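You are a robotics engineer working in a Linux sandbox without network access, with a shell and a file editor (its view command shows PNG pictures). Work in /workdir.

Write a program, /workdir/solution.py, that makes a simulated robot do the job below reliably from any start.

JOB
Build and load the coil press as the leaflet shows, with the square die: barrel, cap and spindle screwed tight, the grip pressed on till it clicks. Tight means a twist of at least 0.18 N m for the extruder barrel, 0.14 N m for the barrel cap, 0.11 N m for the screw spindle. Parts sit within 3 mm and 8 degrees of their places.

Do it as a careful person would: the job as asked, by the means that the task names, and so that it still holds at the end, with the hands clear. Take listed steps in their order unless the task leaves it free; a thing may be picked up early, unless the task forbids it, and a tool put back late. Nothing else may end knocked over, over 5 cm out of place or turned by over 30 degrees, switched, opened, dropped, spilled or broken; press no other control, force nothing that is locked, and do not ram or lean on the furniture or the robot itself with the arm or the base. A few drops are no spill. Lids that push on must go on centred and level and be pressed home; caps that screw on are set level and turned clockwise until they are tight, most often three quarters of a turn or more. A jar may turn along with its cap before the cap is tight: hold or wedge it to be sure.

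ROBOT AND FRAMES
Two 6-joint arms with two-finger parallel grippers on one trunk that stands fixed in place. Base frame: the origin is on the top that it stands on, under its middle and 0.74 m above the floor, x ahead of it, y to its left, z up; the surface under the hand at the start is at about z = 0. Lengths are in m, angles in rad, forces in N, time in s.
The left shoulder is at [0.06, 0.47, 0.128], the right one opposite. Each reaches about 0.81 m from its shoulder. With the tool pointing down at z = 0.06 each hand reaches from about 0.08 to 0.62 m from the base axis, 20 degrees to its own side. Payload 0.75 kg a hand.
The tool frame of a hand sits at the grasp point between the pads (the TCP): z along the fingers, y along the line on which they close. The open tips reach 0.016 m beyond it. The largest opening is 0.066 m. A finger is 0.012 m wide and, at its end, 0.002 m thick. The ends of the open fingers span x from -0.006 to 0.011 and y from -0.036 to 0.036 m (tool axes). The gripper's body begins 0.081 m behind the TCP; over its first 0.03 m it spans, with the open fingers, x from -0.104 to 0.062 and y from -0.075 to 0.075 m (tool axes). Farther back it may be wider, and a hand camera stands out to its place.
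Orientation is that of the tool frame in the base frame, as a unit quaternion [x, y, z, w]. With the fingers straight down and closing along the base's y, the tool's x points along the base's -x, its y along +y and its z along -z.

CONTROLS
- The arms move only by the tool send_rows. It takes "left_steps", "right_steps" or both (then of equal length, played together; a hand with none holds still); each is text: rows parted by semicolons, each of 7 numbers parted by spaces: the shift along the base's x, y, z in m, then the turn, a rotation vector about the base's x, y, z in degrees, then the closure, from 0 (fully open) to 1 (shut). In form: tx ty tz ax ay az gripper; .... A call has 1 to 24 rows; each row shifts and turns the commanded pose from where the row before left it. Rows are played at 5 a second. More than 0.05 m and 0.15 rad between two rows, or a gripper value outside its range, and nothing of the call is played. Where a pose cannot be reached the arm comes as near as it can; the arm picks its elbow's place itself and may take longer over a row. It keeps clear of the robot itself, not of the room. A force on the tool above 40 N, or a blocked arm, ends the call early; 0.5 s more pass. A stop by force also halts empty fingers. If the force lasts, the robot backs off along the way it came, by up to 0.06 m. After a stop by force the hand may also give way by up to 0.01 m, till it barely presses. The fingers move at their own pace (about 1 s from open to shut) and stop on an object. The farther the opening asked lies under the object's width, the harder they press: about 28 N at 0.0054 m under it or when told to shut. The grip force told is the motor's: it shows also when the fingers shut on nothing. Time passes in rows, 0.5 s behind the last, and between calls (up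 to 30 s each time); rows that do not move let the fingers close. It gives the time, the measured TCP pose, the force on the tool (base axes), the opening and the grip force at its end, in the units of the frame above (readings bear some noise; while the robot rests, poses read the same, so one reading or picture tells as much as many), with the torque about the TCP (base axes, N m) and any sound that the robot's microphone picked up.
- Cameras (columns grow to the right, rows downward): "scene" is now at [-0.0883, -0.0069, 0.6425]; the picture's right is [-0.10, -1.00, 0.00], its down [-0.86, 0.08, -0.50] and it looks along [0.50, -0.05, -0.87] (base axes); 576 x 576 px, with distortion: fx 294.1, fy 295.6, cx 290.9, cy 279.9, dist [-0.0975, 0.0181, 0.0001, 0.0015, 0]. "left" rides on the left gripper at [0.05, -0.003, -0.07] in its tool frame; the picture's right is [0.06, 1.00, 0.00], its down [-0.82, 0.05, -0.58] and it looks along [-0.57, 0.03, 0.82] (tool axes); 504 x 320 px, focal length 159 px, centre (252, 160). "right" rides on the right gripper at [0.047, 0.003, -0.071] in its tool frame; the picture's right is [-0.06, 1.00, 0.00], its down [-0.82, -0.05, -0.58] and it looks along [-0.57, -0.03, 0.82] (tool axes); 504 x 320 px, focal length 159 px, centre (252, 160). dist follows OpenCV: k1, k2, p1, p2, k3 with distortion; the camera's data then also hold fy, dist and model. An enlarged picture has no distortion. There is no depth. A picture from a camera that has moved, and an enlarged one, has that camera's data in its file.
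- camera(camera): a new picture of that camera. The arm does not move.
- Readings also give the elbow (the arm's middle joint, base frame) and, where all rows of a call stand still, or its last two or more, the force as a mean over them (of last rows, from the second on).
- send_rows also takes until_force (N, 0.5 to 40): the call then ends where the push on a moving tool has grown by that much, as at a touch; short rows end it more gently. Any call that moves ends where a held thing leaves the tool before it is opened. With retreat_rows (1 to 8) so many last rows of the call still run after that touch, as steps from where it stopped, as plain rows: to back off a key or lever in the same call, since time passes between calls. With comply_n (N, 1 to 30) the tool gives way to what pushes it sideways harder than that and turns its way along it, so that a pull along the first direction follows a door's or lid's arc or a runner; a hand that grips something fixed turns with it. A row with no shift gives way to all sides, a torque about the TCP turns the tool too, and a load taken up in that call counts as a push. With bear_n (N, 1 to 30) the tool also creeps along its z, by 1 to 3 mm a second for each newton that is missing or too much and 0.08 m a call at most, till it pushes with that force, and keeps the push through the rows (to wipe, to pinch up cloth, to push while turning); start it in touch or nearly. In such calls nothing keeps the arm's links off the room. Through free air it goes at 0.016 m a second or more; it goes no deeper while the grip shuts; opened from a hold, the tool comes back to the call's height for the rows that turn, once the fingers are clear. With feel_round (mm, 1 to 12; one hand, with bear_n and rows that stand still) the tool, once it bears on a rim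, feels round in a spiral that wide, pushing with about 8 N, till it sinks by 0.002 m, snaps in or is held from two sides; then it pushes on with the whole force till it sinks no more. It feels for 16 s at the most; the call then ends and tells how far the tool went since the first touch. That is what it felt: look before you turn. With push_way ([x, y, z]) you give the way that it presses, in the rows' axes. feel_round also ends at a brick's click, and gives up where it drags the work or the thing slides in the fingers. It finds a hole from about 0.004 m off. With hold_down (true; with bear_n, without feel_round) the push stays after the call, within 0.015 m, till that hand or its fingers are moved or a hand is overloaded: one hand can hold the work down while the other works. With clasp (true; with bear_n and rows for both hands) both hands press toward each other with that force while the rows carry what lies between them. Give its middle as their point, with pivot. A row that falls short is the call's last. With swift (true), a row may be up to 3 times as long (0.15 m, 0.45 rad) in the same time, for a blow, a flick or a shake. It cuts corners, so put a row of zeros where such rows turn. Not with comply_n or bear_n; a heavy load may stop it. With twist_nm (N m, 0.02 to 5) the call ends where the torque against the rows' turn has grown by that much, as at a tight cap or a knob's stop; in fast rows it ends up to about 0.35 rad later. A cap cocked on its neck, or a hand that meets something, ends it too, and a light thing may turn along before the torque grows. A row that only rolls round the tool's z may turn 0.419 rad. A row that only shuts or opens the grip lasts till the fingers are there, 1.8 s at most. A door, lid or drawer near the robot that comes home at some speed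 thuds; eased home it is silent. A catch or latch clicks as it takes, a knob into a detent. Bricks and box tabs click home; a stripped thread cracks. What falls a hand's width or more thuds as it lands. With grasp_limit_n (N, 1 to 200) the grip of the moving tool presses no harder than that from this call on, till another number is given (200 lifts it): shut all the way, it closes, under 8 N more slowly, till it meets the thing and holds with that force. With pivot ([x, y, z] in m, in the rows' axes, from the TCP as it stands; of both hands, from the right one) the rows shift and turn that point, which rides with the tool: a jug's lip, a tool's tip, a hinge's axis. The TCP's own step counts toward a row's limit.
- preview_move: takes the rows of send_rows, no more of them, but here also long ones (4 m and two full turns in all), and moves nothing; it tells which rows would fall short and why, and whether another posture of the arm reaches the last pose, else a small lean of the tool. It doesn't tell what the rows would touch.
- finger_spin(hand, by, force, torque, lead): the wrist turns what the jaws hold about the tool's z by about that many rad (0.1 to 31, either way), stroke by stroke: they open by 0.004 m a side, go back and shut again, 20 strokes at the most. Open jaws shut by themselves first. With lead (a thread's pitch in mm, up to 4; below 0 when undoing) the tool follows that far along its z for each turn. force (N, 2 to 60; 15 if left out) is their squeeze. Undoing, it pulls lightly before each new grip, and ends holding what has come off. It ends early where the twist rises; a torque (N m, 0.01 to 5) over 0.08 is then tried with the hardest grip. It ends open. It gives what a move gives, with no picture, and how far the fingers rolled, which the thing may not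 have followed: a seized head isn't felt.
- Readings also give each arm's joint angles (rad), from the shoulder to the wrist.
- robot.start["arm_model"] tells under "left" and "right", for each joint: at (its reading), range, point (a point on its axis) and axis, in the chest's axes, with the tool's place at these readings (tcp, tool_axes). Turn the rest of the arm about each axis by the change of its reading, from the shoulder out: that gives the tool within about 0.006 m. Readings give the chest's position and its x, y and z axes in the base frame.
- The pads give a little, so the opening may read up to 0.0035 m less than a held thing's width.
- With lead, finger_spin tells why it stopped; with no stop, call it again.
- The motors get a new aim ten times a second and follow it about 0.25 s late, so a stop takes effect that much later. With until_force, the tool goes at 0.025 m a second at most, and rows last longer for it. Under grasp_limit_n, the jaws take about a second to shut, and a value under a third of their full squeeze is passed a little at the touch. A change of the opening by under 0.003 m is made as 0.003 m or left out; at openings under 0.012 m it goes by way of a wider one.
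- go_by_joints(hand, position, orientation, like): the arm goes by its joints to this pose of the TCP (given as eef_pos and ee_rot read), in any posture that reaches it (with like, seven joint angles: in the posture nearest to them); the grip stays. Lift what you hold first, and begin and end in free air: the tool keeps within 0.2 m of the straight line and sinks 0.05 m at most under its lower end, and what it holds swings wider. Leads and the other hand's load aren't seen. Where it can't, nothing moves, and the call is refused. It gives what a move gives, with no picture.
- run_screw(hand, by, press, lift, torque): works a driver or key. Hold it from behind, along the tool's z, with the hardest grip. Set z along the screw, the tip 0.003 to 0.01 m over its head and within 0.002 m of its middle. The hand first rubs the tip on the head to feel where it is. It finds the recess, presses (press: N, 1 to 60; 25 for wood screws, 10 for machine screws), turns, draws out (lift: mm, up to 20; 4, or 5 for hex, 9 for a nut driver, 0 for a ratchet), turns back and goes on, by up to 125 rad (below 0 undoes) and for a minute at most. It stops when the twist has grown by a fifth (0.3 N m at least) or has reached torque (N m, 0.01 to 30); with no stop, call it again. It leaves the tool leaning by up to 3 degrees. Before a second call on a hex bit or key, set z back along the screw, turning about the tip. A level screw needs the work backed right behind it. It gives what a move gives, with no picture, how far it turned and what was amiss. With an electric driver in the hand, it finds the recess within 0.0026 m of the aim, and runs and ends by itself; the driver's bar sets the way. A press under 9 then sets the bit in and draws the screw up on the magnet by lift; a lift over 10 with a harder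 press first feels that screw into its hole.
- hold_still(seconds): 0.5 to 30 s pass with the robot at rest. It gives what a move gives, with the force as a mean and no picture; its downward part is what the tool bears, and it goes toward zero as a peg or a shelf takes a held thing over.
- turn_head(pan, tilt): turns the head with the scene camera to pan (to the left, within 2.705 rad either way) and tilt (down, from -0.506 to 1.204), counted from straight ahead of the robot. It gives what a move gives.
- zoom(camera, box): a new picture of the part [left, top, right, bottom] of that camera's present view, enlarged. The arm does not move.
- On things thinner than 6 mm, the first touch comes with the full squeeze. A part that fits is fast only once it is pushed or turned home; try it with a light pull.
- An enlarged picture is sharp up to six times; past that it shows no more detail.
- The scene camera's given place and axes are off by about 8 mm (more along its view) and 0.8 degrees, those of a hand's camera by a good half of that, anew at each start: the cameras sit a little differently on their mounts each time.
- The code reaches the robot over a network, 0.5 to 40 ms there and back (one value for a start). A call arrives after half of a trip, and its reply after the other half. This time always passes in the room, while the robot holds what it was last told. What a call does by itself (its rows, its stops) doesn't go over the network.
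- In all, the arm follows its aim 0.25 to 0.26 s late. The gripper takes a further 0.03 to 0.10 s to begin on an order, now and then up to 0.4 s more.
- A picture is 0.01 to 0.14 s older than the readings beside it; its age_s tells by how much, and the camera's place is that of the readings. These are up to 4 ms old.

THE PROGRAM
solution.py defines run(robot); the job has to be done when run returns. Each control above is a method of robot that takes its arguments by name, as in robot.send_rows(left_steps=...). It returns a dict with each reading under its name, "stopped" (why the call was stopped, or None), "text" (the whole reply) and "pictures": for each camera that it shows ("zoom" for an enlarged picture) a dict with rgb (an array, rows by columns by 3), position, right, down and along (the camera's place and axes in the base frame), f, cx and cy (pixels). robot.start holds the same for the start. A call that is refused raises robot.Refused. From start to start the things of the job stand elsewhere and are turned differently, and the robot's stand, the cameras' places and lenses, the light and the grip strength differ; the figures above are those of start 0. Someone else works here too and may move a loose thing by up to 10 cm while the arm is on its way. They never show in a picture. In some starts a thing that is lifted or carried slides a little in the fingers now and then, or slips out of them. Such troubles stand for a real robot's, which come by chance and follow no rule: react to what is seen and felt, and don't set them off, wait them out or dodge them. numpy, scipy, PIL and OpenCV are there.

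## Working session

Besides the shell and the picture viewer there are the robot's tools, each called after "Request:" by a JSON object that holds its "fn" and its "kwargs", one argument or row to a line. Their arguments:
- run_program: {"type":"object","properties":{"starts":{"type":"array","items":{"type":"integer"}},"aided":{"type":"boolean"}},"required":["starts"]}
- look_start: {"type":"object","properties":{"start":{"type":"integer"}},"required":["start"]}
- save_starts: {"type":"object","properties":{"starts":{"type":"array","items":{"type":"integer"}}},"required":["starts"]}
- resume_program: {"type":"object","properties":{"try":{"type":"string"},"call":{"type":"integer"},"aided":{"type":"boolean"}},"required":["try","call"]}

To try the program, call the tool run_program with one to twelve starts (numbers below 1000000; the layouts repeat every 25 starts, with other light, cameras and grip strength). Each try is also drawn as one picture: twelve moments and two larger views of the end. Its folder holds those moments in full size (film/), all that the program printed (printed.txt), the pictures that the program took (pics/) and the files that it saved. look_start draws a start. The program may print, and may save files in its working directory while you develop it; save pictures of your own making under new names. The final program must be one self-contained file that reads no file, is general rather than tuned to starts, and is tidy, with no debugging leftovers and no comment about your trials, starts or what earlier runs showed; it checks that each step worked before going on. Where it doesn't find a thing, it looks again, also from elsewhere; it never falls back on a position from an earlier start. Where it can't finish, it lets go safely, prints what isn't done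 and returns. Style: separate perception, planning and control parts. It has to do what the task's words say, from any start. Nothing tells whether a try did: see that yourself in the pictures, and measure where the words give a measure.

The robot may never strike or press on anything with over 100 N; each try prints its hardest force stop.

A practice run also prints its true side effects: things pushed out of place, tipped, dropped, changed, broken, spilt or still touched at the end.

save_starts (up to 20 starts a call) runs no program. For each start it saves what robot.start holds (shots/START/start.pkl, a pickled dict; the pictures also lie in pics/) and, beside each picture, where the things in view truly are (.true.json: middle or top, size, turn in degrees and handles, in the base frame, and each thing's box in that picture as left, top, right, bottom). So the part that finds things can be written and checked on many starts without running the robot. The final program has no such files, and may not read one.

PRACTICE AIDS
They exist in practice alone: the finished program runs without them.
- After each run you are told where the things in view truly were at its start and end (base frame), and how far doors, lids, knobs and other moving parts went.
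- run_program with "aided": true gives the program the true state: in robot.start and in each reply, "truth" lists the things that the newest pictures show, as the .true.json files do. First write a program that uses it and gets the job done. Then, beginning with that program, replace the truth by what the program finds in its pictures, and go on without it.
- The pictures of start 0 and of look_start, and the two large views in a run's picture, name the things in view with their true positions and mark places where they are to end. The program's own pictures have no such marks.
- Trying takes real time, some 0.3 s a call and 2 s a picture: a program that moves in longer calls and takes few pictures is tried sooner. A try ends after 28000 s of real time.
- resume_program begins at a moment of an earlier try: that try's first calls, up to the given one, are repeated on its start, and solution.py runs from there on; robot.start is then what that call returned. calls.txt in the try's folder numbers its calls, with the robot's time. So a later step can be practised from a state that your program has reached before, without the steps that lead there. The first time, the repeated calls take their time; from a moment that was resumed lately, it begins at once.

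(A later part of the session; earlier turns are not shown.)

```bash
cd /workdir && cat src/p3_planning.py
```

```text
# ======================================================================================
# Planning
# ======================================================================================

JOINTS = [0, 1, 3, 4, 5, 6]     # the readings list a third joint that these arms lack
HOVER = 0.04                    # height from which the hand comes down on a thing


class Chain:
    """Kinematics of one arm: waist, shoulder, elbow and a spherical wrist."""

    def __init__(self, start, hand):
        model = start["arm_model"][hand]
        points = np.array(model["point"]) + start["chest position"]
        at = np.array(model["at"])[JOINTS]
        self.limits = np.array(model["range"])[JOINTS]
        self.sense = np.sign(model["axis"][0][2])
        self.shoulder = points[1]
        upper = points[3] - points[1]
        self.upper, self.fore = norm(upper), norm(points[5] - points[3])
        self.hand = norm(np.add(model["tcp"], start["chest position"]) - points[5])
        self.crook = np.arctan2(upper @ heading(self.sense * at[0]), upper[2]) - at[1]

    def links(self, q):
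        """The elbow's place, the wrist's place and the tool's pose."""
        waist = rot_z(self.sense * q[0])
        elbow = self.shoulder + waist @ rot_y(q[1] + self.crook)[:, 2] * self.upper
        forearm = waist @ rot_y(q[1] + q[2])
        wrist = elbow + forearm[:, 2] * self.fore
        R = forearm @ rot_z(self.sense * q[3]) @ rot_y(q[4]) @ rot_z(self.sense * q[5])
        return elbow, wrist, Pose(R, wrist + R[:, 2] * self.hand)

    def forward(self, q):
        return self.links(q)[2]

    def jacobian(self, q, point):
        """How a point of the tool frame shifts, and the tool turns, with each joint."""
        tool = self.forward(q)
        moved = [self.forward(q + nudge) for nudge in 1e-5 * np.eye(6)]
        return np.array([np.r_[pose(point) - tool(point), rotvec(pose.R @ tool.R.T)]
                         for pose in moved]).T / 1e-5

    def stretch(self, pose):
        """How much of its full length the arm needs for a pose."""
        return norm(pose.at(-self.hand) - self.shoulder) / (self.upper + self.fore)

    def inverse(self, pose):
        """Joint angles for a pose, or as near to it as the arm stretches."""
        wrist = pose.at(-self.hand) - self.shoulder
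        azimuth, out, span = np.arctan2(wrist[1], wrist[0]), norm(wrist[:2]), norm(wrist)
        cosine = (self.upper ** 2 + span ** 2 - self.fore ** 2) / (2 * self.upper * span)
        upper = np.arctan2(out, wrist[2]) - np.arccos(np.clip(cosine, -1, 1))
        fore = np.arctan2(out - self.upper * np.sin(upper), wrist[2] - self.upper * np.cos(upper))
        rest = (rot_z(azimuth) @ rot_y(fore)).T @ pose.R
        return np.array([self.sense * azimuth, upper - self.crook, fore - upper + self.crook,
                         self.sense * np.arctan2(rest[1, 2], rest[0, 2]),
                         np.arccos(np.clip(rest[2, 2], -1, 1)),
                         self.sense * np.arctan2(rest[2, 1], -rest[2, 0])])

    def strain(self, pose):
        """How awkward a pose is: 0 is easy, infinity is out of range or singular."""
        q, stretch = self.inverse(pose), self.stretch(pose)
        room = np.minimum(q - self.limits[:, 0], self.limits[:, 1] - q).min()
        if not 0.3 < stretch < 0.975 or room < 0.17 or q[4] < 0.2:
            return np.inf
        return (12 * max(stretch - 0.87, 0) + 1.5 * max(0.6 - q[4], 0) + max(0.5 - room, 0)
                + 0.1 * abs(q[3]) + 0.05 * abs(q[5]))

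    def facing(self, point, lean=0.0, roll=0.0, swing=0.0):
        """A tool pose: pointing down, leant outward (or swung aside from that), rolled."""
        out = point - self.shoulder
        R = rot_z(np.arctan2(out[1], out[0]) + swing) @ rot_y(np.pi - lean) @ rot_z(roll)
        return Pose(R, point)


def hand_spheres(opening, load=()):
    """The gripper, and the points of what it holds, as rows of x, y, z, radius."""
    body = [(x, y, z) for x in np.linspace(-0.104, 0.062, 8) for y in np.linspace(-0.075, 0.075, 7)
            for z in (-0.081, -0.111) if x > -0.06 or abs(y) < 0.04]
    fingers = np.hstack([finger_points(opening, 1), finger_points(opening, -1)]).reshape(-1, 3)
    points = np.vstack([fingers, np.reshape(load, (-1, 3))])
    bulges = [(0.05, 0, -0.07, 0.017), (-0.075, 0, -0.125, 0.035), (0, 0, -0.135, 0.05),
              (0, 0, -0.17, 0.045)]
    return np.vstack([np.column_stack([points, np.zeros(len(points))]),
                      np.column_stack([body, np.full(len(body), 0.003)]), bulges])


def arm_spheres(chain, q, hand):
    elbow, wrist, tool = chain.links(q)
    return np.vstack([np.column_stack([tool(hand[:, :3]), hand[:, 3]]),
                      np.linspace([*wrist, 0.045], [*elbow, 0.068], 9),
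                      np.linspace([*elbow, 0.068], [*chain.shoulder, 0.068], 7)[1:-2]])


class World:
    """Where everything stands, as far as it is known."""

    def __init__(self):
        self.places = {}        # pose of each loose or built-in part, and of the fixtures
        self.built = []

    def press(self):
        """The shape of the press's top parts as built so far, in the stand's frame."""
        layers = [STAND, *self.built]
        drawn = [part for part in layers if part is STAND or part.thread][-2:]
        return stacked([(part.shape, part.seat) for part in drawn],
                       [(part.shape, part.seat) for part in layers if part not in drawn])

    def floor(self, point):
        """The height of the table or the board under a point."""
        on_board = (np.abs(self.places[BOARD].inv(point)) < BOARD.shape.bounds[1])[:2].all()
        return BOARD.height * on_board

    def neighbours(self, part):
        """The small things so near a loose part that they may be in the fingers' way."""
        outline = self.places[part](part.shape.hull)
        return [other for other, pose in self.places.items()
                if other in ORDER + BYSTANDERS and other not in [part, *self.built]
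                and other.shape.distance(pose.inv(outline)).min() < 0.03]

    def move_press(self, stand):
        self.places[STAND] = stand
        self.places.update({part: stand.shifted(part.seat * Z) for part in self.built})

    def clearance(self, spheres, ignore=(), table=True):
        """The least gap, up to 0.1, between the spheres and any thing not ignored."""
        points, radii = spheres[:, :3], spheres[:, 3]
        gap = min(float((points[:, 2] - radii).min()), 0.1) if table else 0.1
        for thing, pose in self.places.items():
            if thing not in ignore:
                local = pose.inv(points)
                low, high = thing.shape.bounds
                near = np.maximum(low - local, local - high).max(1) - radii < gap
                if near.any():
                    gap = min(gap, float((thing.shape.distance(local[near]) - radii[near]).min()))
        return gap


def joint_span(a, b):
    return float((np.abs(b - a) * [2.2, 2.2, 1.6, 1, 1, 0.8]).max())


def grasp(part, azimuth, lean, side=1):
    """A tool pose in a part's frame, leaning from its axis; the ring is taken by its wall."""
    height = part.hold + 0.005 * abs(np.sin(lean)) + 0.004 * np.cos(lean)
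    wall = side * 0.02515 * Y * (part is RING)
    return Pose(rot_z(azimuth) @ rot_y(np.pi - lean), height * Z) @ Pose(p=wall - PINCH)


def grasps(part, pose):
    """Ways to take a part from above: its pose, with x turned downhill, and a grasp of that."""
    leans = np.radians([-65, -50, -35, -20, 0, 15, 24, 32, 40, 48, 56, 66, 78, 90])
    for end in ends(part, pose):
        if end.axis[2] < 0.9:
            end = end @ Pose(rot_z(np.arctan2(-end.R[2, 1], -end.R[2, 0])))
        for azimuth, lean, side in product(around(24), leans, (1, -1)[:1 + (part is RING)]):
            way = grasp(part, azimuth, lean, side)
            tool = end @ way
            if tool.axis[2] < -0.55 and abs(tool.R[2, 1]) < 0.4:
                yield end, way


def bearing(tool):
    """The azimuth that a tool faces, square to the line on which its fingers close."""
    return float(np.arctan2(-tool.R[0, 1], tool.R[1, 1]))


def approach_width(part):
    return min(part.width + 0.02, FULL_OPENING)


@dataclass
class Carry:
    """A way to bring a part from one pose to another in one grasp."""
    cost: float
    source: Pose
    grasp: Pose
    target: Pose


class Planner:
    """Finds postures, routes and grasps for one arm that keep clear of the world."""

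    def __init__(self, world, arm):
        self.world, self.arm, self.chain = world, arm, arm.chain
        self.hand = arm.spheres()
        self.settings = {}

    def gap(self, q, hand=None, ignore=()):
        spheres = arm_spheres(self.chain, q, self.hand if hand is None else hand)
        return self.world.clearance(spheres, ignore)

    def route(self, goal, margin=0.025):
        """Joint postures that lead to the goal posture, raising the arm where need be."""
        start = self.arm.q
        ends = [(q, min(self.gap(q), margin) - 0.003) for q in (start, goal)]

        def clear(a, b):
            return all(self.gap(q) >= min(margin, *(gap + 0.06 * joint_span(q, end)
                                                    for end, gap in ends))
                       for q in np.linspace(a, b, 2 + int(joint_span(a, b) / 0.05)))

        def raised(q, by):
            return np.clip(q + by * np.array([0, -1, 0.2, 0, 0.5, 0]), *self.chain.limits.T)

        lifts = sorted(product((0, 0.12, 0.25, 0.45, 0.7), repeat=2), key=sum)
        detours = [[raised(start, a), raised(goal, b)] for a, b in lifts]
        chance = np.random.default_rng(0)
        for a, b in lifts[3:] * 3:
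            via = raised((start + goal) / 2, 0.4) + chance.normal(0, 0.3, 6) * [1, 1, 1, 0, 0, 0]
            detours.append([raised(start, a), via, raised(goal, b)])
        for detour in detours:
            corners = [start, *detour, goal]
            if all(clear(a, b) for a, b in zip(corners, corners[1:])):
                return corners[1:]
        raise Trouble(f"the {self.arm.hand} arm has no free way")

    def viewpoints(self, point, distances=(0.085, 0.13, 0.2)):
        """Tool poses from which the hand's camera sees a point well, the easiest first."""
        found = []
        for distance, lean, roll, swing in product(distances, (0, 0.3, 0.6, 0.9),
                                                   np.arange(-3, 4) * 0.85, (0, -0.7, 0.7)):
            tool = self.chain.facing(point, lean, roll, swing) @ Pose(p=(-0.015, 0, -distance))
            askew = angle_between(point - tool(self.arm.mount.p), -Z)
            cost = self.chain.strain(tool) + 0.6 * max(askew - 0.4, 0) + 0.2 * lean + 3 * distance
            if ((lean or not swing) and cost < np.inf and askew < 1.05
                    and self.gap(self.chain.inverse(tool)) > 0.03):
                found.append((cost, tool))
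        return [tool for _, tool in sorted(found, key=lambda entry: entry[0])]

    def overviews(self, point):
        """Tool poses from which the hand's camera looks nearly straight down on a point."""
        found, inward = [], unit((self.chain.shoulder - point) * [1, 1, 0])
        for slant, lean, roll, swing in product((0.1, 0.2, 0.3), (0, 0.3, 0.6, 0.9, 1.1),
                                                np.arange(-6, 7) * 0.45, (0, -0.6, 0.6)):
            R = self.chain.facing(point, lean, roll, swing).R
            tool = Pose(R, point + 0.1 * (Z + slant * inward) - R @ self.arm.mount.p)
            view = self.arm.outlook(tool)
            off_centre = np.abs(2 * view.project(point) / view.size - 1).max()
            cost = self.chain.strain(tool) + 3 * slant + 0.5 * off_centre
            if cost < np.inf and off_centre < 0.7 and self.gap(self.chain.inverse(tool)) > 0.015:
                if self.arm.mask(view, tool).shows(view.project([point]))[0]:
                    found.append((cost, tool))
        return [tool for _, tool in sorted(found, key=lambda entry: entry[0])]

    def vantages(self, tool, shape, pose, level):
        """Poses near a tool pose that show a shape past the load, above all from a level up."""
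        aside, found = tool.R[:, 1], []
        for side, back, up in product((0, 0.035, -0.035, 0.065, -0.065), (0, 0.03, 0.06, -0.03),
                                      (0.02, 0.045)):
            near = tool.shifted(side * aside - back * np.cross(aside, Z) + up * Z)
            if self.chain.strain(near) < np.inf and self.gap(self.chain.inverse(near)) > 0.008:
                view = self.arm.mask(self.arm.outlook(near), near)
                points, pixels, _ = edges_in_picture(view, shape, pose, 3)
                shown = view.shows(pixels)
                worth = shown.mean() + np.mean([0, *shown[points[:, 2] > level]])
                found.append((5 * norm(near.p - tool.p) - worth, near))
        return [near for _, near in sorted(found, key=lambda entry: entry[0])]

    def has_room(self, part, tool):
        """Whether the hand can come straight down to a part at this tool pose, and shut."""
        margin = min(part.hold / 2, 0.002)
        hand = np.vstack([hand_spheres(approach_width(part)), hand_spheres(part.width)[:16]])
        return all(self.chain.strain(tool.shifted(up * Z)) < np.inf
                   and self.gap(self.chain.inverse(tool.shifted(up * Z)), hand, [part]) > margin
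                   for up in (0, 0.02, HOVER))

    def setting(self, part, way, targets, turn=0.0):
        """The cost and pose of the easiest target for a part in this grasp, to be turned there."""
        def cost(target):
            tool = target @ way
            key = (turn, *np.round(np.r_[200 * tool.p, 20 * tool.R[:, :2].ravel()]))
            if key not in self.settings:
                tools = [tool.turned(rot_z(-angle), target.p) for angle in {0, turn / 2, turn}]
                strain = max(map(self.chain.strain, tools))
                fits = strain < np.inf and all(self.has_room(part, pose.shifted(0.004 * Z))
                                               for pose in tools)
                self.settings[key] = strain + 0.3 * angle_between(tool.axis, -Z) if fits else np.inf
            return self.settings[key]

        return min(((cost(target), target) for target in targets), key=lambda pair: pair[0])

    def carry(self, part, source, targets, turn=0.0):
        """The easiest way to take a part to one of the targets(grasp); its cost may be infinite."""
        picks = []
        for end, way in grasps(part, source):
            tool = end @ way
            picks.append((self.chain.strain(tool) + 1.5 * abs(tool.R[2, 1])
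                          + 0.4 * angle_between(tool.axis, -Z) + 0.5 * max(way.R[2, 0], 0),
                          end, way))
        best = Carry(np.inf, source, None, None)
        sunk = max(self.world.floor(point) - point[2] for point in source(part.shape.hull))
        lift = np.clip(sunk, 0, 0.003) * Z
        for cost, end, way in sorted(picks, key=lambda pick: pick[0]):
            if cost + 0.2 >= best.cost:
                break
            setting, target = self.setting(part, way, targets(way), turn)
            if cost + 1.5 * setting < best.cost and self.has_room(part, (end @ way).shifted(lift)):
                best = Carry(cost + 1.5 * setting, end, way, target)
        return best

    def upright(self, point, way):
        """Upright poses at a point that turn a grasp of the part to various bearings."""
        ahead = bearing(self.chain.facing(point))
        return [Pose(rot_z(ahead + swing - bearing(way)), point)
                for swing in np.radians([0, 18, -18, 34, -34, 50, -50, 70, -70, 150, -150])]

    def entries(self, part, way):
        """The poses in which a part in this grasp can begin to enter the press."""
        stand = self.world.places[STAND]
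        if part is DIE:
            return [Pose(rot_z(yaw), stand.at(part.entry)) for yaw in around(4, stand.yaw)]
        return self.upright(stand.at(part.entry), way)

    def delivery(self, part, source):
        """The easiest way to take a part straight to the press."""
        return self.carry(part, source, lambda way: self.entries(part, way), first_turn(part))

    def unloading(self):
        """A way to set the load down on any free spot, held as it is, whatever its attitude."""
        part, held = self.arm.part, self.arm.held
        for lean, spot in product((0.6, 0.3, 0.9, 0), free_spots(self.world, part, [self.arm])):
            load = self.chain.facing(spot, lean) @ held
            load = load.shifted(spot - [*part.middle(load)[:2], load(part.shape.hull)[:, 2].min()])
            if self.has_room(part, (load @ held.inv).shifted(0.004 * Z)):
                return Carry(0, None, held.inv, load)
        raise Trouble(f"there is no room to put down the {part.name}")

    def stroke(self, part, pose):
        """Lean, first bearing and angle of a long and easy stroke for screwing a part."""
        ahead, found = bearing(self.chain.facing(pose.p)), []
        for lean, half, swing in product(np.radians([15, 24, 32, 40, 48, 56]),
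                                         (0.75, 0.6, 0.45, 0.3), (0, 0.3, -0.3)):
            tools = [Pose(p=pose.p) @ grasp(part, ahead + swing + k * half, lean)
                     for k in (1, 0.5, 0, -0.5, -1)]
            cost = max(map(self.chain.strain, tools)) - 1.5 * half + 0.2 * lean
            found.append((cost, tools, (lean, ahead + swing + half, 2 * half)))
        for cost, tools, stroke in sorted(found, key=lambda entry: entry[0]):
            if cost < np.inf and all(self.has_room(part, tool) for tool in tools):
                return stroke
        raise Trouble(f"the hand has no room to turn the {part.name}")


def first_turn(part):
    """How far a part is turned in the grasp that brought it, so that its thread takes."""
    return 1.0 if part.thread else 0.0


def free_spots(world, part, arms):
    """Places of the board with room for a part, the one that the arms reach best first."""
    board, found = world.places[BOARD], []
    radius = max(part.shape.bounds[1][0], part.height / 2)
    for x, y in product(np.arange(-0.3, 0.301, 0.02), np.arange(-0.11, 0.111, 0.02)):
        spot = board([x, y, BOARD.height])
        room = world.clearance(np.array([[*spot + 0.02 * Z, 0]]), [part, BOARD], False) - radius
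        if room > 0.012 and abs(y) + radius < 0.135:
            reach = max(norm(spot - arm.chain.shoulder) for arm in arms)
            found.append((reach - 1.5 * min(room, 0.045), spot))
    spots = []
    for _, spot in sorted(found, key=lambda entry: entry[0]):
        if all(norm(spot - other) > 0.035 for other in spots):
            spots.append(spot)
    return spots[:10]


def ferrying(world, part, arm, builder):
    """The easiest way for an arm to lay a part where the builder can take it to the press."""
    mover, taker = Planner(world, arm), Planner(world, builder)
    spots = free_spots(world, part, [arm, builder])
    level = Pose(rot_y(np.pi / 2), (-part.height / 2, 0, part.shape.bounds[1][0]))
    choices = [[Pose(p=spot)] for spot in spots if part.stands]
    choices += [[Pose(rot_z(yaw), spot) @ level for yaw in around(12)]
                for spot in spots if part.lies]
    best = Carry(np.inf, None, None, None)
    for count, rests in enumerate(choices):
        if best.cost < 2.2 + 0.4 * count:
            break
        for rest in rests:
            def targets(way):
                return mover.upright(rest.p, way) if rest.axis[2] > 0.9 else [rest]

            if arm.part:
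                cost, target = mover.setting(part, arm.held.inv, targets(arm.held.inv))
                carry = Carry(1.5 * cost, None, arm.held.inv, target)
            else:
                carry = mover.carry(part, world.places[part], targets)
            if carry.cost + 0.5 < best.cost:
                carry.cost += taker.delivery(part, rest).cost
                best = min(best, carry, key=lambda c: c.cost)
    return best
```

```bash
cd /workdir && cat src/p4_control.py
```

```text
# ======================================================================================
# Control
# ======================================================================================

FULL_OPENING = 0.066
DROOP = np.array([0, -20.5, -6, 0, 0, 0]) / 1000        # mean of command minus reading
PLAY = np.array([2.2, 16, 7.6, 2.4, 2.8, 3.3]) / 1000   # half of each joint's dead band
STIFFNESS = np.array([43, 265, 227, 78, 37, 10.4])      # N m per rad


class Link:
    """Passes calls to the robot and keeps the newest readings."""

    def __init__(self, robot):
        self.robot, self.now = robot, robot.start

    def __call__(self, control, **arguments):
        try:
            reply = getattr(self.robot, control)(**arguments)
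        except self.robot.Refused as refusal:
            raise Trouble(f"the robot refused: {refusal}") from refusal
        if "left_eef_pos" in reply:
            self.now = reply
        return reply


class Arm:
    """One arm with its camera. Its poses are corrected for the joints' zero errors."""

    def __init__(self, link, hand):
        self.link, self.hand = link, hand
        self.chain = Chain(link.now, hand)
        self.offsets = np.zeros(6)      # true joint angles minus their readings
        self.shift = np.zeros(3)        # from the frame of its readings to the working frame
        self.slack = np.zeros(6)        # where each command stands in its dead band
        self.closure = 0.0
        self.parked = False
        self.lens = link.now["pictures"][hand]
        given = self.read_pose.inv @ camera_pose(self.lens)
        self.mount, self.mount_fit = find_mount(View(self.lens, given), self.opening)
        self.part, self.held = None, None       # what it holds, and where in the tool frame

    def read(self, name):
        return self.link.now[f"{self.hand}_{name}"]

    @property
    def read_pose(self):
        return Pose(Rotation.from_quat(self.read("ee_rot")).as_matrix(), self.read("eef_pos"))

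    @property
    def q(self):
        return self.chain.inverse(self.read_pose.shifted(self.shift)) + self.offsets

    @property
    def pose(self):
        return self.chain.forward(self.q)

    @property
    def opening(self):
        return self.read("opening")

    @property
    def load(self):
        """The pose of what it holds."""
        return self.pose @ self.held

    def rebase(self, shift):
        self.shift = self.shift + shift
        self.chain.shoulder = self.chain.shoulder + shift

    def spheres(self):
        load = self.held(self.part.shape.hull) if self.part else ()
        return hand_spheres(self.opening, load)

    def carrying(self, target, tool):
        """The tool pose nearest to a given one that puts the load's foot and axis on a target."""
        load = tool @ self.held
        R = turn_onto(load.axis, target.axis)
        if self.part is DIE:
            R = rot_z(wrap(target.yaw - Pose(R @ load.R).yaw, np.pi / 2)) @ R
        return tool.turned(R, load.p).shifted(target.p - load.p)

    def send(self, steps, **options):
        """Play rows of shift and turn; returns why they were stopped, if they were."""
        for first in range(0, len(steps), 24):
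            rows = [" ".join(f"{v:.6f}" for v in (*step[:3], *np.degrees(step[3:]), self.closure))
                    for step in steps[first:first + 24]]
            reply = self.link("send_rows", **{f"{self.hand}_steps": ";".join(rows)}, **options)
            if reply["stopped"]:
                self.relax()
                return reply["stopped"]
        return None

    def relax(self):
        """Note that the robot has put the command onto the measured pose."""
        self.slack = np.clip(-DROOP, -PLAY, PLAY)

    def follow(self, path, force=None, rest=1, **options):
        """Go through joint postures, one a row, taking up the dead bands on the way.

        With a force, the tool is taken to be in touch, and bears on the work that hard.
        """
        start = last = self.q
        aims, slack = [start + self.slack], np.clip(self.slack, -PLAY, PLAY)
        for q in path:
            moving = np.abs(q - last) > 0.25 * np.sqrt(PLAY * 0.002)
            slack = np.where(moving, np.sign(q - last) * PLAY, slack)
            last = np.where(moving, q, last)
            bend = 0 if force is None else force @ self.chain.jacobian(q, PINCH)[:3] / STIFFNESS
            aims.append(last + slack + bend)
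        poses = [self.chain.forward(aim - self.offsets + DROOP) for aim in aims]
        steps = []
        for a, b in zip(poses, poses[1:]):
            step = np.r_[b.p - a.p, rotvec(b.R @ a.R.T)]
            count = 1 + int(max(norm(step[:3]) / 0.048, norm(step[3:]) / 0.145))
            steps += [step / count] * count
        stopped = self.send(steps + [np.zeros(6)] * rest, **options)
        if not stopped:
            self.slack = aims[-1] - self.q
        if not stopped and force is None:
            moved = (np.abs(self.q - start) > 0.004) & (np.abs(slack) == PLAY)
            self.slack = np.where(moved, slack, np.clip(self.slack, -PLAY, PLAY))
        return stopped

    def line(self, goal, step=0.012, **options):
        """Go straight to a pose, by about step a row."""
        start = self.pose
        span = max(norm(goal.p - start.p), 0.15 * norm(rotvec(goal.R @ start.R.T)))
        count = 1 + int(span / step)
        path = [self.chain.inverse(start.toward(goal, (i + 1) / count)) for i in range(count)]
        return self.follow(path, **options)

    def swing(self, start, centre, angle, sink=0.0, step=0.1, **options):
        """Turn from a pose about the vertical through a point, sinking by so much."""
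        shares = np.linspace(0, 1, 2 + int(abs(angle) / step))[1:]
        poses = [start.turned(rot_z(s * angle), centre).shifted(-s * sink * Z) for s in shares]
        return self.follow([self.chain.inverse(pose) for pose in poses], **options)

    def settle(self, goal, point=PINCH, aside=0.0005, height=0.0015, tilt=0.02):
        """Correct until a point of the tool frame is in its place within these tolerances.

        Joints that would have to cross their dead band first are spared where others will do.
        """
        weights, stalled = 1 / np.array([aside, aside, height, tilt, tilt, tilt]), []
        for _ in range(9):
            q, pose = self.q, self.pose
            miss = weights * np.r_[goal(point) - pose(point), rotvec(goal.R @ pose.R.T)]
            slopes = weights[:, None] * self.chain.jacobian(q, point)

            def correction(free):
                used = slopes * free
                damping = np.diag(0.02 * (slopes ** 2).sum(0))
                step = np.linalg.solve(used.T @ used + damping, used.T @ miss)
                doubt = 0.12 * (np.abs(np.sign(step) * PLAY - self.slack) + np.abs(step) + PLAY / 4)
                return norm(np.r_[slopes @ step - miss, (slopes * doubt * free).ravel()]), step

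            _, step = min(map(correction, product((0, 1), repeat=6)), key=lambda c: c[0])
            if norm(miss) < 1 or not step.any() or self.follow([q + step]):
                break
            if norm(slopes @ (self.q - q)) > 0.25 * norm(slopes @ step):
                stalled = []
            elif np.abs(sum(stalled := [*stalled, step])).max() > 0.012:    # something is in the way
                self.slack = self.slack + sum(stalled)
                break

    def travel(self, postures):
        """Go by the joints through some postures, easing in and out."""
        corners = np.array([self.q, *postures])
        marks = np.r_[0, np.cumsum([joint_span(a, b) + 1e-9 for a, b in zip(corners, corners[1:])])]
        share = np.linspace(0, 1, 3 + int(marks[-1] / 0.08))[1:]
        along = marks[-1] * (share - 0.12 * np.sin(2 * np.pi * share))
        return self.follow(np.column_stack([np.interp(along, marks, q) for q in corners.T]))

    def open(self, width=FULL_OPENING):
        gripping = self.closure == 1
        self.closure = float(np.clip(1 - width / FULL_OPENING, 0, 1))
        self.send([np.zeros(6)])
        if gripping:
            self.relax()
        self.part = self.held = None

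    def shut(self, squeeze):
        self.closure = 1.0
        self.send([np.zeros(6)], grasp_limit_n=squeeze)

    def bear_down(self, force):
        """Press straight down for a moment; returns whether something was heard to click."""
        self.send([np.zeros(6)] * 8, bear_n=force, push_way=[0, 0, -1])
        self.relax()
        return any(sound in self.link.now["text"] for sound in ("snap", "click"))

    def outlook(self, tool):
        """The geometry of the hand's whole view at a tool pose."""
        return View(self.lens, tool @ self.mount)

    def mask(self, view, tool, load=True):
        """Hide the fingers in a view, and what they hold."""
        for side in (1, -1):
            view.hide(tool(finger_points(self.opening, side)), 2)
        if load and self.part:
            view.hide_body(self.part.shape, tool @ self.held)
        return view

    def look(self, points=None, margin=0.0, load=True):
        """A new view from the hand, enlarged on some points."""
        view = take_view(self.link, self.hand, self.outlook(self.pose), points, margin)
        return self.mask(view, self.pose, load)


def take_view(link, camera, whole, points, margin):
    """A new picture of a camera whose whole view is given, enlarged to show some points."""
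    share, centre = 1.0, whole.size / 2
    if points is not None:
        pixels = whole.project(points)
        extent = np.ptp(pixels, axis=0) + 2 * margin / max(whole.pixel_size(points.mean(0)), 1e-4)
        share = np.clip((extent / whole.size).max(), 1 / 5.5, 1)
        centre = (pixels.min(0) + pixels.max(0)) / 2
    half = whole.size * share / 2
    centre = np.clip(centre, half, whole.size - half)
    box = [float(v) for v in (*(centre - half), *(centre + half))]
    return View(link("zoom", camera=camera, box=box)["pictures"]["zoom"], whole.pose)
```

```bash
cd /workdir && cat src/p5_job.py
```

```text
# ======================================================================================
# Handling
# ======================================================================================

AREA = (-0.08, -0.6), (0.78, 0.6)   # the part of the table that the arms work on
FOUND = 0.4                         # least score of a sighting from a hand that is trusted


def leaning(pose, by, about, count=4):
    """The pose, and the pose tipped to several sides about a point."""
    return [pose] + [pose.turned(rot(by * heading(a)), about) for a in around(count)]


def matched(part, pose, seen):
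    """A pose of a round part, moved onto a sighting of it without turning it about its axis."""
    seen = max(ends(part, seen), key=lambda end: end.axis @ pose.axis)
    axis = Z if seen.axis[2] > 0.994 else seen.axis
    middle = part.middle(pose)
    pose = pose.turned(turn_onto(pose.axis, axis), middle).shifted(part.middle(seen) - middle)
    if part is DIE:
        pose = pose @ Pose(rot_z(wrap((pose.inv @ seen).yaw, np.pi / 2)))
    return pose


def distinct(chain, tools, count):
    """The first few of some tool poses that differ clearly from each other."""
    chosen = []
    for tool in tools:
        if len(chosen) < count and all(
                joint_span(chain.inverse(tool), chain.inverse(other)) > 0.5 for other in chosen):
            chosen.append(tool)
    return chosen


class Workshop:
    """Finds, takes and lays down things with either arm, and keeps track of them."""

    def __init__(self, robot):
        self.link = Link(robot)
        self.world = World()
        self.world.places[MAST] = Pose()
        self.arms = [Arm(self.link, "left"), Arm(self.link, "right")]
        self.scene = None
        self.cloths = None
        self.refuted = []       # parts, each with a point where a hand looked for it in vain
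        self.last_seen = {}

    def planner(self, arm):
        return Planner(self.world, arm)

    def by_nearness(self, point):
        return sorted(self.arms, key=lambda arm: norm(arm.chain.shoulder - point))

    @property
    def builder(self):
        """The arm that reaches the press best."""
        return self.by_nearness(self.world.places[STAND].p)[0]

    def travel(self, arm, tool):
        if stopped := arm.travel(self.planner(arm).route(arm.chain.inverse(tool))):
            raise Trouble(stopped)

    def park(self, arm):
        if not arm.parked:
            side = np.sign(arm.chain.shoulder[1])
            self.travel(arm, arm.chain.facing(arm.chain.shoulder + [0.24, 0.12 * side, 0.15]))
            arm.parked = True

    def go(self, arm, tool):
        """Bring the tool to a pose through free air, with the other arm out of the way."""
        self.park(self.arms[arm is self.arms[0]])
        arm.parked = False
        self.travel(arm, tool)

    def set_up(self, pan):
        """Find everything with the head turned so, and tie both arms to what it sees."""
        self.link("turn_head", pan=pan, tilt=1.05)
        self.scene = View(self.link("camera", camera="scene")["pictures"]["scene"])
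        self.find_furniture()
        self.survey()
        for arm in self.by_nearness(self.world.places[STAND].p)[::-1]:
            self.calibrate(arm)

    def photograph(self):
        """Enlarged views of the whole table from the head, with the arms aside."""
        for arm in self.arms:
            self.park(arm)
        xs, ys = (np.linspace(a, b, 2 + int((b - a) / 0.44)) for a, b in zip(*AREA))
        tiles = [np.array([(x, y, 0) for x in xs[i:i + 2] for y in ys[j:j + 2]])
                 for i in range(len(xs) - 1) for j in range(len(ys) - 1)]
        return [take_view(self.link, "scene", self.scene, tile, 0.012) for tile in tiles]

    def find_furniture(self):
        """Find the leaflet and the board, and correct the scene camera's pose by the board."""
        views = self.photograph()
        coarse, fine = overhead(views, *AREA, 0.003), overhead(views, *AREA)
        leaflet = find_leaflet(coarse)
        for table, face in product((coarse, fine), leaflet_faces(leaflet) if leaflet else ()):
            table.hide(face, 3)
        board = find_flat(coarse, BOARD.shape, [*np.mean(AREA, axis=0), 0], 0.33)
        board = locate(fine, BOARD.shape, None, [board.pose], 0.005)
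        if board.edges < 0.35:
            raise Trouble("the board is not in sight")
        level = Pose().turned(turn_onto(board.pose.axis, Z), self.scene.pose.p)
        level = level.shifted(-level(board.pose.p)[2] * Z)
        for view in [self.scene, *views]:
            view.pose = level @ view.pose
        self.world.places[BOARD] = level @ board.pose
        if leaflet:
            self.world.places[LEAFLET] = find_leaflet(overhead(views, *AREA, 0.003))

    def survey(self):
        """Find the press, the cloths and all loose parts from the head."""
        world, table = self.world, overhead(self.photograph(), *AREA)
        self.hide_furniture(table)
        stand = find_stand(table, world.press(), world.floor)
        if stand.edges > 0.35 and norm(stand.pose.p - world.places.get(STAND, Pose()).p) > 0.015:
            world.move_press(Pose(rot_z(stand.pose.yaw), stand.pose.p))
        if STAND not in world.places:
            raise Trouble("the stand is not in sight")
        for part in [STAND, *world.built]:
            table.hide_body(part.shape, world.places[part])
        cloths, corner = find_cloths(table), table.on_level((0, 0), 0)
        world.places.pop(self.cloths, None)
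        self.cloths = Part("cloths", None, Heap(cloths[::4, ::4], 4 * table.pixel_size(corner)))
        world.places[self.cloths] = Pose(rot_z(np.pi), corner)
        table.hide_mask(cloths | find_floor(table))
        loose = [part for part in ORDER + BYSTANDERS if part not in world.built]
        for part, pose in find_parts(table, loose, world.floor, self.refuted).items():
            known = world.places.get(part)
            if not known or norm(part.middle(pose) - part.middle(known)) > 0.015:
                world.places[part] = pose

    def hide_furniture(self, view):
        if LEAFLET in self.world.places:
            for face in leaflet_faces(self.world.places[LEAFLET]):
                view.hide(face, 6)
        view.hide([0.056 * heading(a) + back * X for a in around(12) for back in (0, -0.15)])
        for arm in self.arms:
            view.hide([arm.chain.shoulder * [1, 1, 0] + radius * heading(a) + z * Z
                       for a in around(12) for z, radius in ((0, 0.12), (0.2, 0.07))])

    def search(self, part):
        """Look for a lost part: from the head, and then from the hands near where it last was."""
        world = self.world
        self.survey()
        if part in world.places and sum(other is part for other, _ in self.refuted) < 2:
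            return
        last = self.last_seen.get(part, world.places[STAND].p)
        points = [np.array([x, y, 0]) for x in np.arange(0.03, 0.75, 0.17)
                  for y in np.arange(-0.425, 0.43, 0.17)]
        for point in sorted(points, key=lambda point: norm(point - last))[:12]:
            arm = self.by_nearness(point)[0]
            for tool in self.planner(arm).viewpoints(point, (0.2, 0.26))[:1]:
                self.go(arm, tool)
                view = arm.look(point + 0.11 * np.array([X, -X, Y, -Y]))
                for other, pose in world.places.items():
                    if other is not part and other in [STAND, *ORDER, *BYSTANDERS]:
                        view.hide_body(other.shape, pose, 1)
                seen = max(scan(view, part, world.floor), key=lambda s: s.score, default=None)
                if seen and seen.score > 0.5:
                    world.places[part] = seen.pose
                    return
        if part not in world.places:
            raise Trouble(f"the {part.name} is nowhere to be seen")

    def sight(self, arm, part, guesses, radius, shape=None, doubt=FREE):
        """Look for a part, or another shape in its frame, near some guessed poses."""
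        colour = None if shape else part.colour
        shape = shape or part.shape
        outline = shape.hull[:32 * len(shape.tubes)]
        view = arm.look(np.vstack([guess(outline) for guess in guesses]), radius + 0.005,
                        arm.part is not part)
        return locate(view, shape, colour, guesses, radius, doubt)

    def calibrate(self, arm):
        """Find the arm's joint zero errors from several views of the stand."""
        stand = surveyed = self.world.places[STAND]
        choices = self.planner(arm).viewpoints(stand.at(0.06), (0.08, 0.13, 0.2))
        taken, sightings, misfit = [], [], np.inf
        while choices and len(taken) < 12 and len(sightings) < 7:
            tool = choices[0] if not taken else max(choices, key=lambda tool: min(
                joint_span(arm.chain.inverse(tool), q) for q in taken) - arm.chain.strain(tool)
                - 5 * norm(tool.p - stand.at(0.06)))
            choices.remove(tool)
            taken.append(arm.chain.inverse(tool))
            self.go(arm, tool)
            doubt = (0.07, 0.035, 0.02)[min(len(sightings), 2)]
            seen = self.sight(arm, STAND, leaning(stand, 1.5 * doubt, stand.at(0.06)), doubt)
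            if seen.edges > 0.55:
                sightings.append((arm.q - arm.offsets, arm.pose.inv @ seen.pose))
                arm.offsets, stand, misfit = fit_offsets(arm.chain, sightings, surveyed)
        if len(sightings) < 4 or misfit > 2 or norm(surveyed.p - stand.p) > 0.04:
            raise Trouble(f"the {arm.hand} hand's views of the stand do not agree")
        arm.rebase(surveyed.p - stand.p)

    def find(self, arm, part):
        """Look at a loose part and its neighbours from close by, from elsewhere if need be."""
        places = self.world.places
        middle = self.last_seen[part] = part.middle(places[part])
        arm.open()
        for tool in distinct(arm.chain, self.planner(arm).viewpoints(middle), 2):
            self.go(arm, tool)
            seen = self.sight(arm, part, attitudes(part, middle), 0.03)
            if seen.score > FOUND:
                pose = max(ends(part, seen.pose), key=lambda end: end.axis[2])
                places[part] = matched(part, pose, pose)
                for other in self.world.neighbours(part):
                    seen = self.sight(arm, other, [places[other]], 0.012)
                    if seen.score > FOUND:
                        places[other] = seen.pose
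                return
        del places[part]
        self.refuted.append((part, middle))
        raise Trouble(f"the {part.name} is not where it was seen")

    def pick(self, arm, part, carry):
        arm.open(approach_width(part))
        self.go(arm, (carry.source @ carry.grasp).shifted(HOVER * Z))
        seen = self.sight(arm, part, [carry.source], 0.01, part.shape)
        source = matched(part, carry.source, seen.pose)
        if seen.edges < 0.45 or angle_between(source.axis, carry.source.axis) > 0.3:
            raise Trouble(f"the {part.name} does not lie as it was seen")
        tool = source @ carry.grasp
        arm.line(tool.shifted(0.003 * Z))
        arm.settle(tool, aside=0.0015, height=0.001 if part is RING else 0.0015, tilt=0.03)
        arm.shut(part.squeeze)
        if not -0.004 < arm.opening - part.width < max(0.1 * part.width, 0.002):
            self.let_go(arm, part)
            raise Trouble(f"the fingers missed the {part.name}")
        arm.part, arm.held = part, arm.pose.inv @ source
        del self.world.places[part]
        self.refuted = [pair for pair in self.refuted if pair[0] is not part]
        if part in RAILS:
            self.world.places.setdefault(RAILS[part], Pose(self.world.places[BOARD].R, source.at(-0.008)))
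        arm.line(tool.shifted(HOVER * Z))
        self.check_load(arm)

    def check_load(self, arm):
        """Measure how the part sits in the fingers now: it may have slid or slipped out."""
        part, pose = arm.part, arm.load
        self.last_seen[part] = pose.p
        if arm.opening < part.width - 0.0045 and part is not SPINDLE or arm.opening < 0.002:
            arm.open()
            raise Trouble(f"the {part.name} slipped out of the fingers")
        seen = self.sight(arm, part, [pose], 0.004, part.shape)
        if seen.edges < 0.6:
            pivoted = [pose.turned(rot(angle * arm.pose.R[:, 1]), arm.pose(PINCH))
                       for angle in np.arange(-0.75, 0.76, 0.15)]
            seen = max(seen, self.sight(arm, part, pivoted, 0.015, part.shape), key=lambda s: s.score)
        if seen.edges > 0.45:
            arm.held = arm.pose.inv @ seen.pose @ Pose(rot_z(
                0 if part is DIE else (seen.pose.inv @ pose).yaw))

    def let_go(self, arm, part):
        """Open the fingers and draw the hand up, clear of the part."""
        arm.open(min(part.width + 0.014, FULL_OPENING))
        arm.line(arm.pose.shifted(0.035 * Z - 0.01 * arm.pose.axis))

    def lay_down(self, arm, carry):
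        part, tool = arm.part, carry.target @ carry.grasp
        self.go(arm, tool.shifted(HOVER * Z))
        self.check_load(arm)
        if self.planner(arm).has_room(part, (level := arm.carrying(carry.target, tool)).shifted(0.004 * Z)):
            tool = level
        above = (tool @ arm.held)(part.shape.hull)[:, 2].min() - self.world.floor(carry.target.p)
        arm.line(tool.shifted((0.006 - above) * Z))
        arm.line(tool.shifted((-0.002 - above) * Z), 0.002)
        self.world.places[part] = arm.load
        self.let_go(arm, part)

    def put_aside(self, arm):
        """Lay what an arm holds on the board: ready for a new grasp, or else just as it is held."""
        carry = ferrying(self.world, arm.part, arm, self.builder)
        if carry.cost == np.inf:
            carry = self.planner(arm).unloading()
        self.lay_down(arm, carry)

    def take(self, part):
        """Take a loose part in a grasp that brings it to the press, or lay it where that can be done."""
        source = self.world.places[part]
        costs = {arm: self.planner(arm).delivery(part, source).cost for arm in self.arms}
        for arm in sorted(self.by_nearness(source.p), key=lambda arm: min(costs[arm], 2.6)):
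            if not self.planner(arm).viewpoints(part.middle(source)):
                continue
            self.find(arm, part)
            direct = self.planner(arm).delivery(part, self.world.places[part])
            if direct.cost < 3:
                return self.pick(arm, part, direct)
            carry = ferrying(self.world, part, arm, self.builder)
            if direct.cost < carry.cost:
                return self.pick(arm, part, direct)
            if carry.cost < np.inf:
                self.pick(arm, part, carry)
                return self.lay_down(arm, carry)
        self.refuted.append((part, part.middle(self.world.places.pop(part))))
        raise Trouble(f"no hand can take the {part.name} as it lies")

    def fetch(self, part):
        """Returns the arm that then holds the part, ready for the press."""
        for _ in range(4):
            for arm in self.arms:
                if arm.part is part:
                    return arm
            if part not in self.world.places:
                self.search(part)
            self.take(part)
        raise Trouble(f"no grasp of the {part.name} reaches the press")
```

```bash
cd /workdir && cat src/p6_build.py
```

```text
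# ======================================================================================
# The job
# ======================================================================================

TRIMS = np.array([(0, 0), (2, 0), (-2, 0), (0, 1.3), (0, -1.3)]) / 1000    # ahead and aside
TOUCH = np.zeros(3)     # a move that may touch the work, and presses only by going too far


class Job:
    """Builds the press on its stand, one part after the other."""

    def __init__(self, shop):
        self.shop, self.world = shop, shop.world

    @property
    def stand(self):
        return self.world.places[STAND]

    def build(self):
        for part in ORDER:
            self.install(part)
            self.world.built.append(part)
            self.world.move_press(self.stand)
            print(f"The {part.name} is in place.")

    def install(self, part):
        """Bring a part to its seat, taking up the work again wherever a trouble has left it."""
        on_press = False
        for _ in range(10):
            try:
                if not on_press:
                    self.deliver(self.shop.fetch(part), part)
                    on_press = True
                if self.complete(part):
                    return
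                on_press = False
            except Trouble as trouble:
                print(f"Trouble: {trouble}.")
                on_press = on_press or self.recover(part)
        raise Trouble(f"the {part.name} could not be built in")

    def recover(self, part):
        """After a trouble on the way; returns whether the part may have come down on the press."""
        for arm in self.shop.arms:
            try:
                if arm.part:
                    self.shop.check_load(arm)
            except Trouble as trouble:
                print(f"Trouble: {trouble}.")
        lost = part not in self.world.places and not any(arm.part for arm in self.shop.arms)
        return lost and norm((self.shop.last_seen.get(part, Z) - self.stand.p)[:2]) < 0.04

    def find_press(self, arm, tool, level):
        """Measure the press afresh at a level over its foot, from near a tool pose."""
        shape, stand = self.world.press(), self.stand
        vantages = self.shop.planner(arm).vantages(tool, shape, stand, stand.at(level - 0.012)[2])
        for radius, vantage in zip((0.008, 0.03), vantages[::3]):
            self.shop.go(arm, vantage)
            seen = self.shop.sight(arm, STAND, [stand], radius, shape, UPRIGHT)
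            if seen.edges > 0.45:
                return self.world.move_press(Pose(stand.R, seen.pose.at(level) - level * Z))
        if arm.part:
            self.shop.put_aside(arm)
        self.shop.survey()
        raise Trouble("the press was not where it had stood")

    def inspect(self, arm, part, guesses, radius, doubt=CLOSE):
        """A sighting of a part on the press, its pose given in the stand's frame."""
        height = self.stand.inv(guesses[0].p)[2]
        below = [(other.shape, other.seat - height) for other in [STAND, *self.world.built]]
        seen = self.shop.sight(arm, part, guesses, radius, stacked([(part.shape, 0)], below), doubt)
        pose = max(ends(part, seen.pose), key=lambda end: end.axis[2])
        return replace(seen, pose=self.stand.inv @ pose)

    def line_up(self, arm, part):
        """Hold the part just over the press; returns the tool pose at which it enters."""
        planner = self.shop.planner(arm)
        way = arm.held.inv
        cost, target = planner.setting(part, way, planner.entries(part, way), first_turn(part))
        if cost == np.inf:
            self.shop.put_aside(arm)
            raise Trouble(f"the {part.name} sat awry in the fingers")
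        self.find_press(arm, target @ way, part.entry)
        target = Pose(target.R, self.stand.at(part.entry))
        self.shop.go(arm, (target @ way).shifted(0.02 * Z))
        self.shop.check_load(arm)
        return arm.carrying(target, target @ way)

    def lead_in(self, arm, part, level, trim):
        """Dip the part's low edge in, slide it on until that touches, then set it level."""
        foot = level(arm.held.p)
        ahead = unit((level(PINCH) - foot) * [1, 1, 0]) if part is RING else heading(bearing(level))
        if arm.chain.strain(level.turned(rot(part.tip * np.cross(Z, ahead)), foot)) == np.inf:
            ahead = -ahead
        aside = np.cross(Z, ahead)
        shift, slide = trim[0] * ahead + trim[1] * aside, 0.0025 * abs(np.sign(part.tip)) * ahead
        tilted = level.turned(rot(part.tip * aside), foot).shifted(shift)
        arm.line(tilted.shifted(0.008 * Z - slide), 0.006)
        arm.settle(tilted.shifted(0.008 * Z - slide), arm.held.p, 0.0006, 0.002)
        arm.line(tilted.shifted(-0.0005 * Z - slide), 0.002, force=TOUCH)
        arm.line(tilted.shifted(-0.002 * Z + slide), 0.001, force=TOUCH)
        down = level.shifted(shift + 0.4 * slide - part.sink * Z)
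        arm.line(down, 0.003, force=TOUCH)
        if part.thread:
            arm.swing(down.shifted(-0.4 * slide), self.stand.p, -first_turn(part), force=-Z)

    def deliver(self, arm, part):
        """Bring the held part into the press, try anew where it stays on the rim, and let go."""
        for trim in TRIMS:
            self.lead_in(arm, part, self.line_up(arm, part), trim)
            seen = self.inspect(arm, part, [arm.load], 0.004, FREE)
            pose = seen.pose if seen.edges > 0.45 else self.stand.inv @ arm.load
            if has_entered(part, pose):
                if part is GRIP and not any(arm.bear_down(force) for force in (20, 24, 28)):
                    break
                self.world.places[part] = self.stand @ pose
                return self.shop.let_go(arm, part)
            print(f"The {part.name} stayed on the rim.")
            if part.thread:
                arm.swing(arm.pose, self.stand.p, first_turn(part), force=Z)
            arm.line(arm.pose.shifted(0.025 * Z), 0.005)
            self.shop.check_load(arm)
        arm.line(arm.pose.shifted(0.03 * Z), 0.005)
        self.shop.put_aside(arm)
        raise Trouble(f"the {part.name} would not go in")

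    def complete(self, part):
        """Tighten and check a part that was left on the press; false if it has to be taken anew."""
        arm = self.shop.builder
        arm.open()
        pose = self.examine(arm, part)
        if pose and part.thread and has_entered(part, pose):
            pose = self.screw(arm, part, pose.p[2])
        if pose and is_seated(part, pose):
            return True
        print(f"The {part.name} is not in its seat.")
        self.world.places.pop(part, None)
        if pose:
            self.world.places[part] = self.stand @ pose
        return False

    def examine(self, arm, part):
        """The pose of a part in or on the press in the stand's frame, or None if it is not there."""
        planner, top = self.shop.planner(arm), self.stand.at(part.entry)
        if part in (RED_PLUG, WHITE_PLUG, PISTON):
            tools = planner.overviews(top)
        else:
            tools = planner.viewpoints(self.stand.at(part.seat + part.height / 2), (0.06, 0.1))
        heights = np.arange(part.seat, part.entry, 0.004) if part.thread or part is RING else [part.seat]
        for tool in distinct(arm.chain, tools, 2):
            self.shop.go(arm, tool)
            within = self.inspect(arm, part, [Pose(self.stand.R, self.stand.at(height))
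                                              for height in heights], 0.003)
            if within.score > 0.55:
                return within.pose
            upon = self.inspect(arm, part, attitudes(part, top + part.height / 2 * Z), 0.015, FREE)
            seen = max(within, upon, key=lambda seen: seen.score)
            if seen.score > FOUND:
                return seen.pose
        return None

    def screw(self, arm, part, height):
        """Turn a part down stroke by stroke until it is tight; returns its pose on the stand."""
        thread, squeeze, drags = part.thread, part.thread.squeeze, []
        self.world.places[part] = Pose(p=self.stand.at(height))
        lean, first, angle = self.shop.planner(arm).stroke(part, self.world.places[part])
        way, lead = grasp(part, first, lean), thread.pitch * angle / (2 * np.pi)
        self.shop.go(arm, way.shifted(self.stand.at(height + HOVER)))
        arm.line(way.shifted(self.stand.at(height)))
        pose, idle = self.gauge(arm, part, height), 0
        while idle < 3:
            height = pose.p[2]
            for count in range(3):
                start = way.shifted(self.stand.at(max(height - count * lead, part.seat)))
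                drags.append(self.stroke(arm, part, start, angle, lead, squeeze, 1.5 + 2 * idle))
            pose = self.gauge(arm, part, max(height - 3 * lead, part.seat))
            twist = min(drags[-2:]) - np.median(drags[:-3] or drags)
            stalled = height - pose.p[2] < lead
            if is_seated(part, pose) and (twist > 1.2 * thread.tight or stalled and idle):
                print(f"The {part.name} stopped turning under a twist of {twist:.2f} N m.")
                break
            idle = idle + 1 if stalled else 0
            if stalled and is_seated(part, pose):
                squeeze *= 1.25
        self.shop.let_go(arm, part)
        return pose

    def stroke(self, arm, part, start, angle, lead, squeeze, push):
        """Grip, turn clockwise, open and swing back; returns the mean torque against the turn."""
        axis, torques = self.stand.p, []
        arm.settle(start, aside=0.0012, height=0.002)
        arm.shut(squeeze)
        for third in range(3):
            pose = start.turned(rot_z(-third * angle / 3), axis).shifted(-third * lead / 3 * Z)
            arm.swing(pose, axis, -angle / 3, lead / 3, force=-push * Z)
            torques.append(arm.read("moment")[2])
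        arm.open(min(part.width + 0.014, FULL_OPENING))
        arm.swing(start.turned(rot_z(-angle), axis).shifted(-lead * Z), axis, angle, step=0.13)
        return float(np.mean(torques[:2]))

    def gauge(self, arm, part, height):
        """Measure a screwed part between the open fingers, and keep the press's place up to date."""
        seen = self.inspect(arm, part, [Pose(p=self.stand.at(height + more))
                                        for more in (0, 0.002, -0.002)], 0.004)
        if seen.edges < 0.4:
            self.shop.let_go(arm, part)
            raise Trouble(f"the {part.name} is out of sight")
        drift = 0.6 * seen.pose.at(part.hold) * [1, 1, 0]
        self.world.move_press(self.stand @ Pose(p=drift))
        self.world.places[part] = Pose(p=self.stand.at(seen.pose.p[2]))
        return seen.pose.shifted(-drift)


def has_entered(part, pose):
    """Whether a part's whole foot, posed in the stand's frame, is past the rim that takes it."""
    radius = 0.005 if part in (SPINDLE, GRIP) else part.shape.bounds[1][0]
    highest = pose.p[2] + 0.7 * radius * np.sin(angle_between(pose.axis, Z))
    return highest < part.entry - 0.0012 and norm(pose.p[:2]) < 0.004


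def is_seated(part, pose):
    """Whether a pose in the stand's frame is the part's place; the barrel pushes the ring home."""
    if part is RING:
        return has_entered(part, pose)
    if part in (RED_PLUG, WHITE_PLUG):
        return pose.p[2] < part.entry - part.height
    square = part is not DIE or abs(wrap(pose.yaw, np.pi / 2)) < np.radians(5)
    return (square and abs(pose.p[2] - part.seat) < 0.002 and norm(pose.p[:2]) < 0.003
            and angle_between(pose.axis, Z) < np.radians(6))


def retreat(shop):
    """Put down whatever is still held and take both hands out of the way."""
    for step, arm in product((shop.put_aside, shop.park), shop.arms):
        try:
            if arm.part or step == shop.park:
                step(arm)
        except Trouble as trouble:
            print(f"Trouble: {trouble}.")


def run(robot):
    shop = Workshop(robot)
    try:
        for pan in (0, 0.15, -0.15):
            try:
                shop.set_up(pan)
                break
            except Trouble as trouble:
                print(f"Trouble: {trouble}.")
        else:
            raise Trouble("the work place could not be made out")
        Job(shop).build()
        print("The coil press is built and loaded.")
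    except Trouble as trouble:
        missing = ", ".join(part.name for part in ORDER if part not in shop.world.built)
        print(f"Stopped: {trouble}. Not built in: {missing}.")
    retreat(shop)
```

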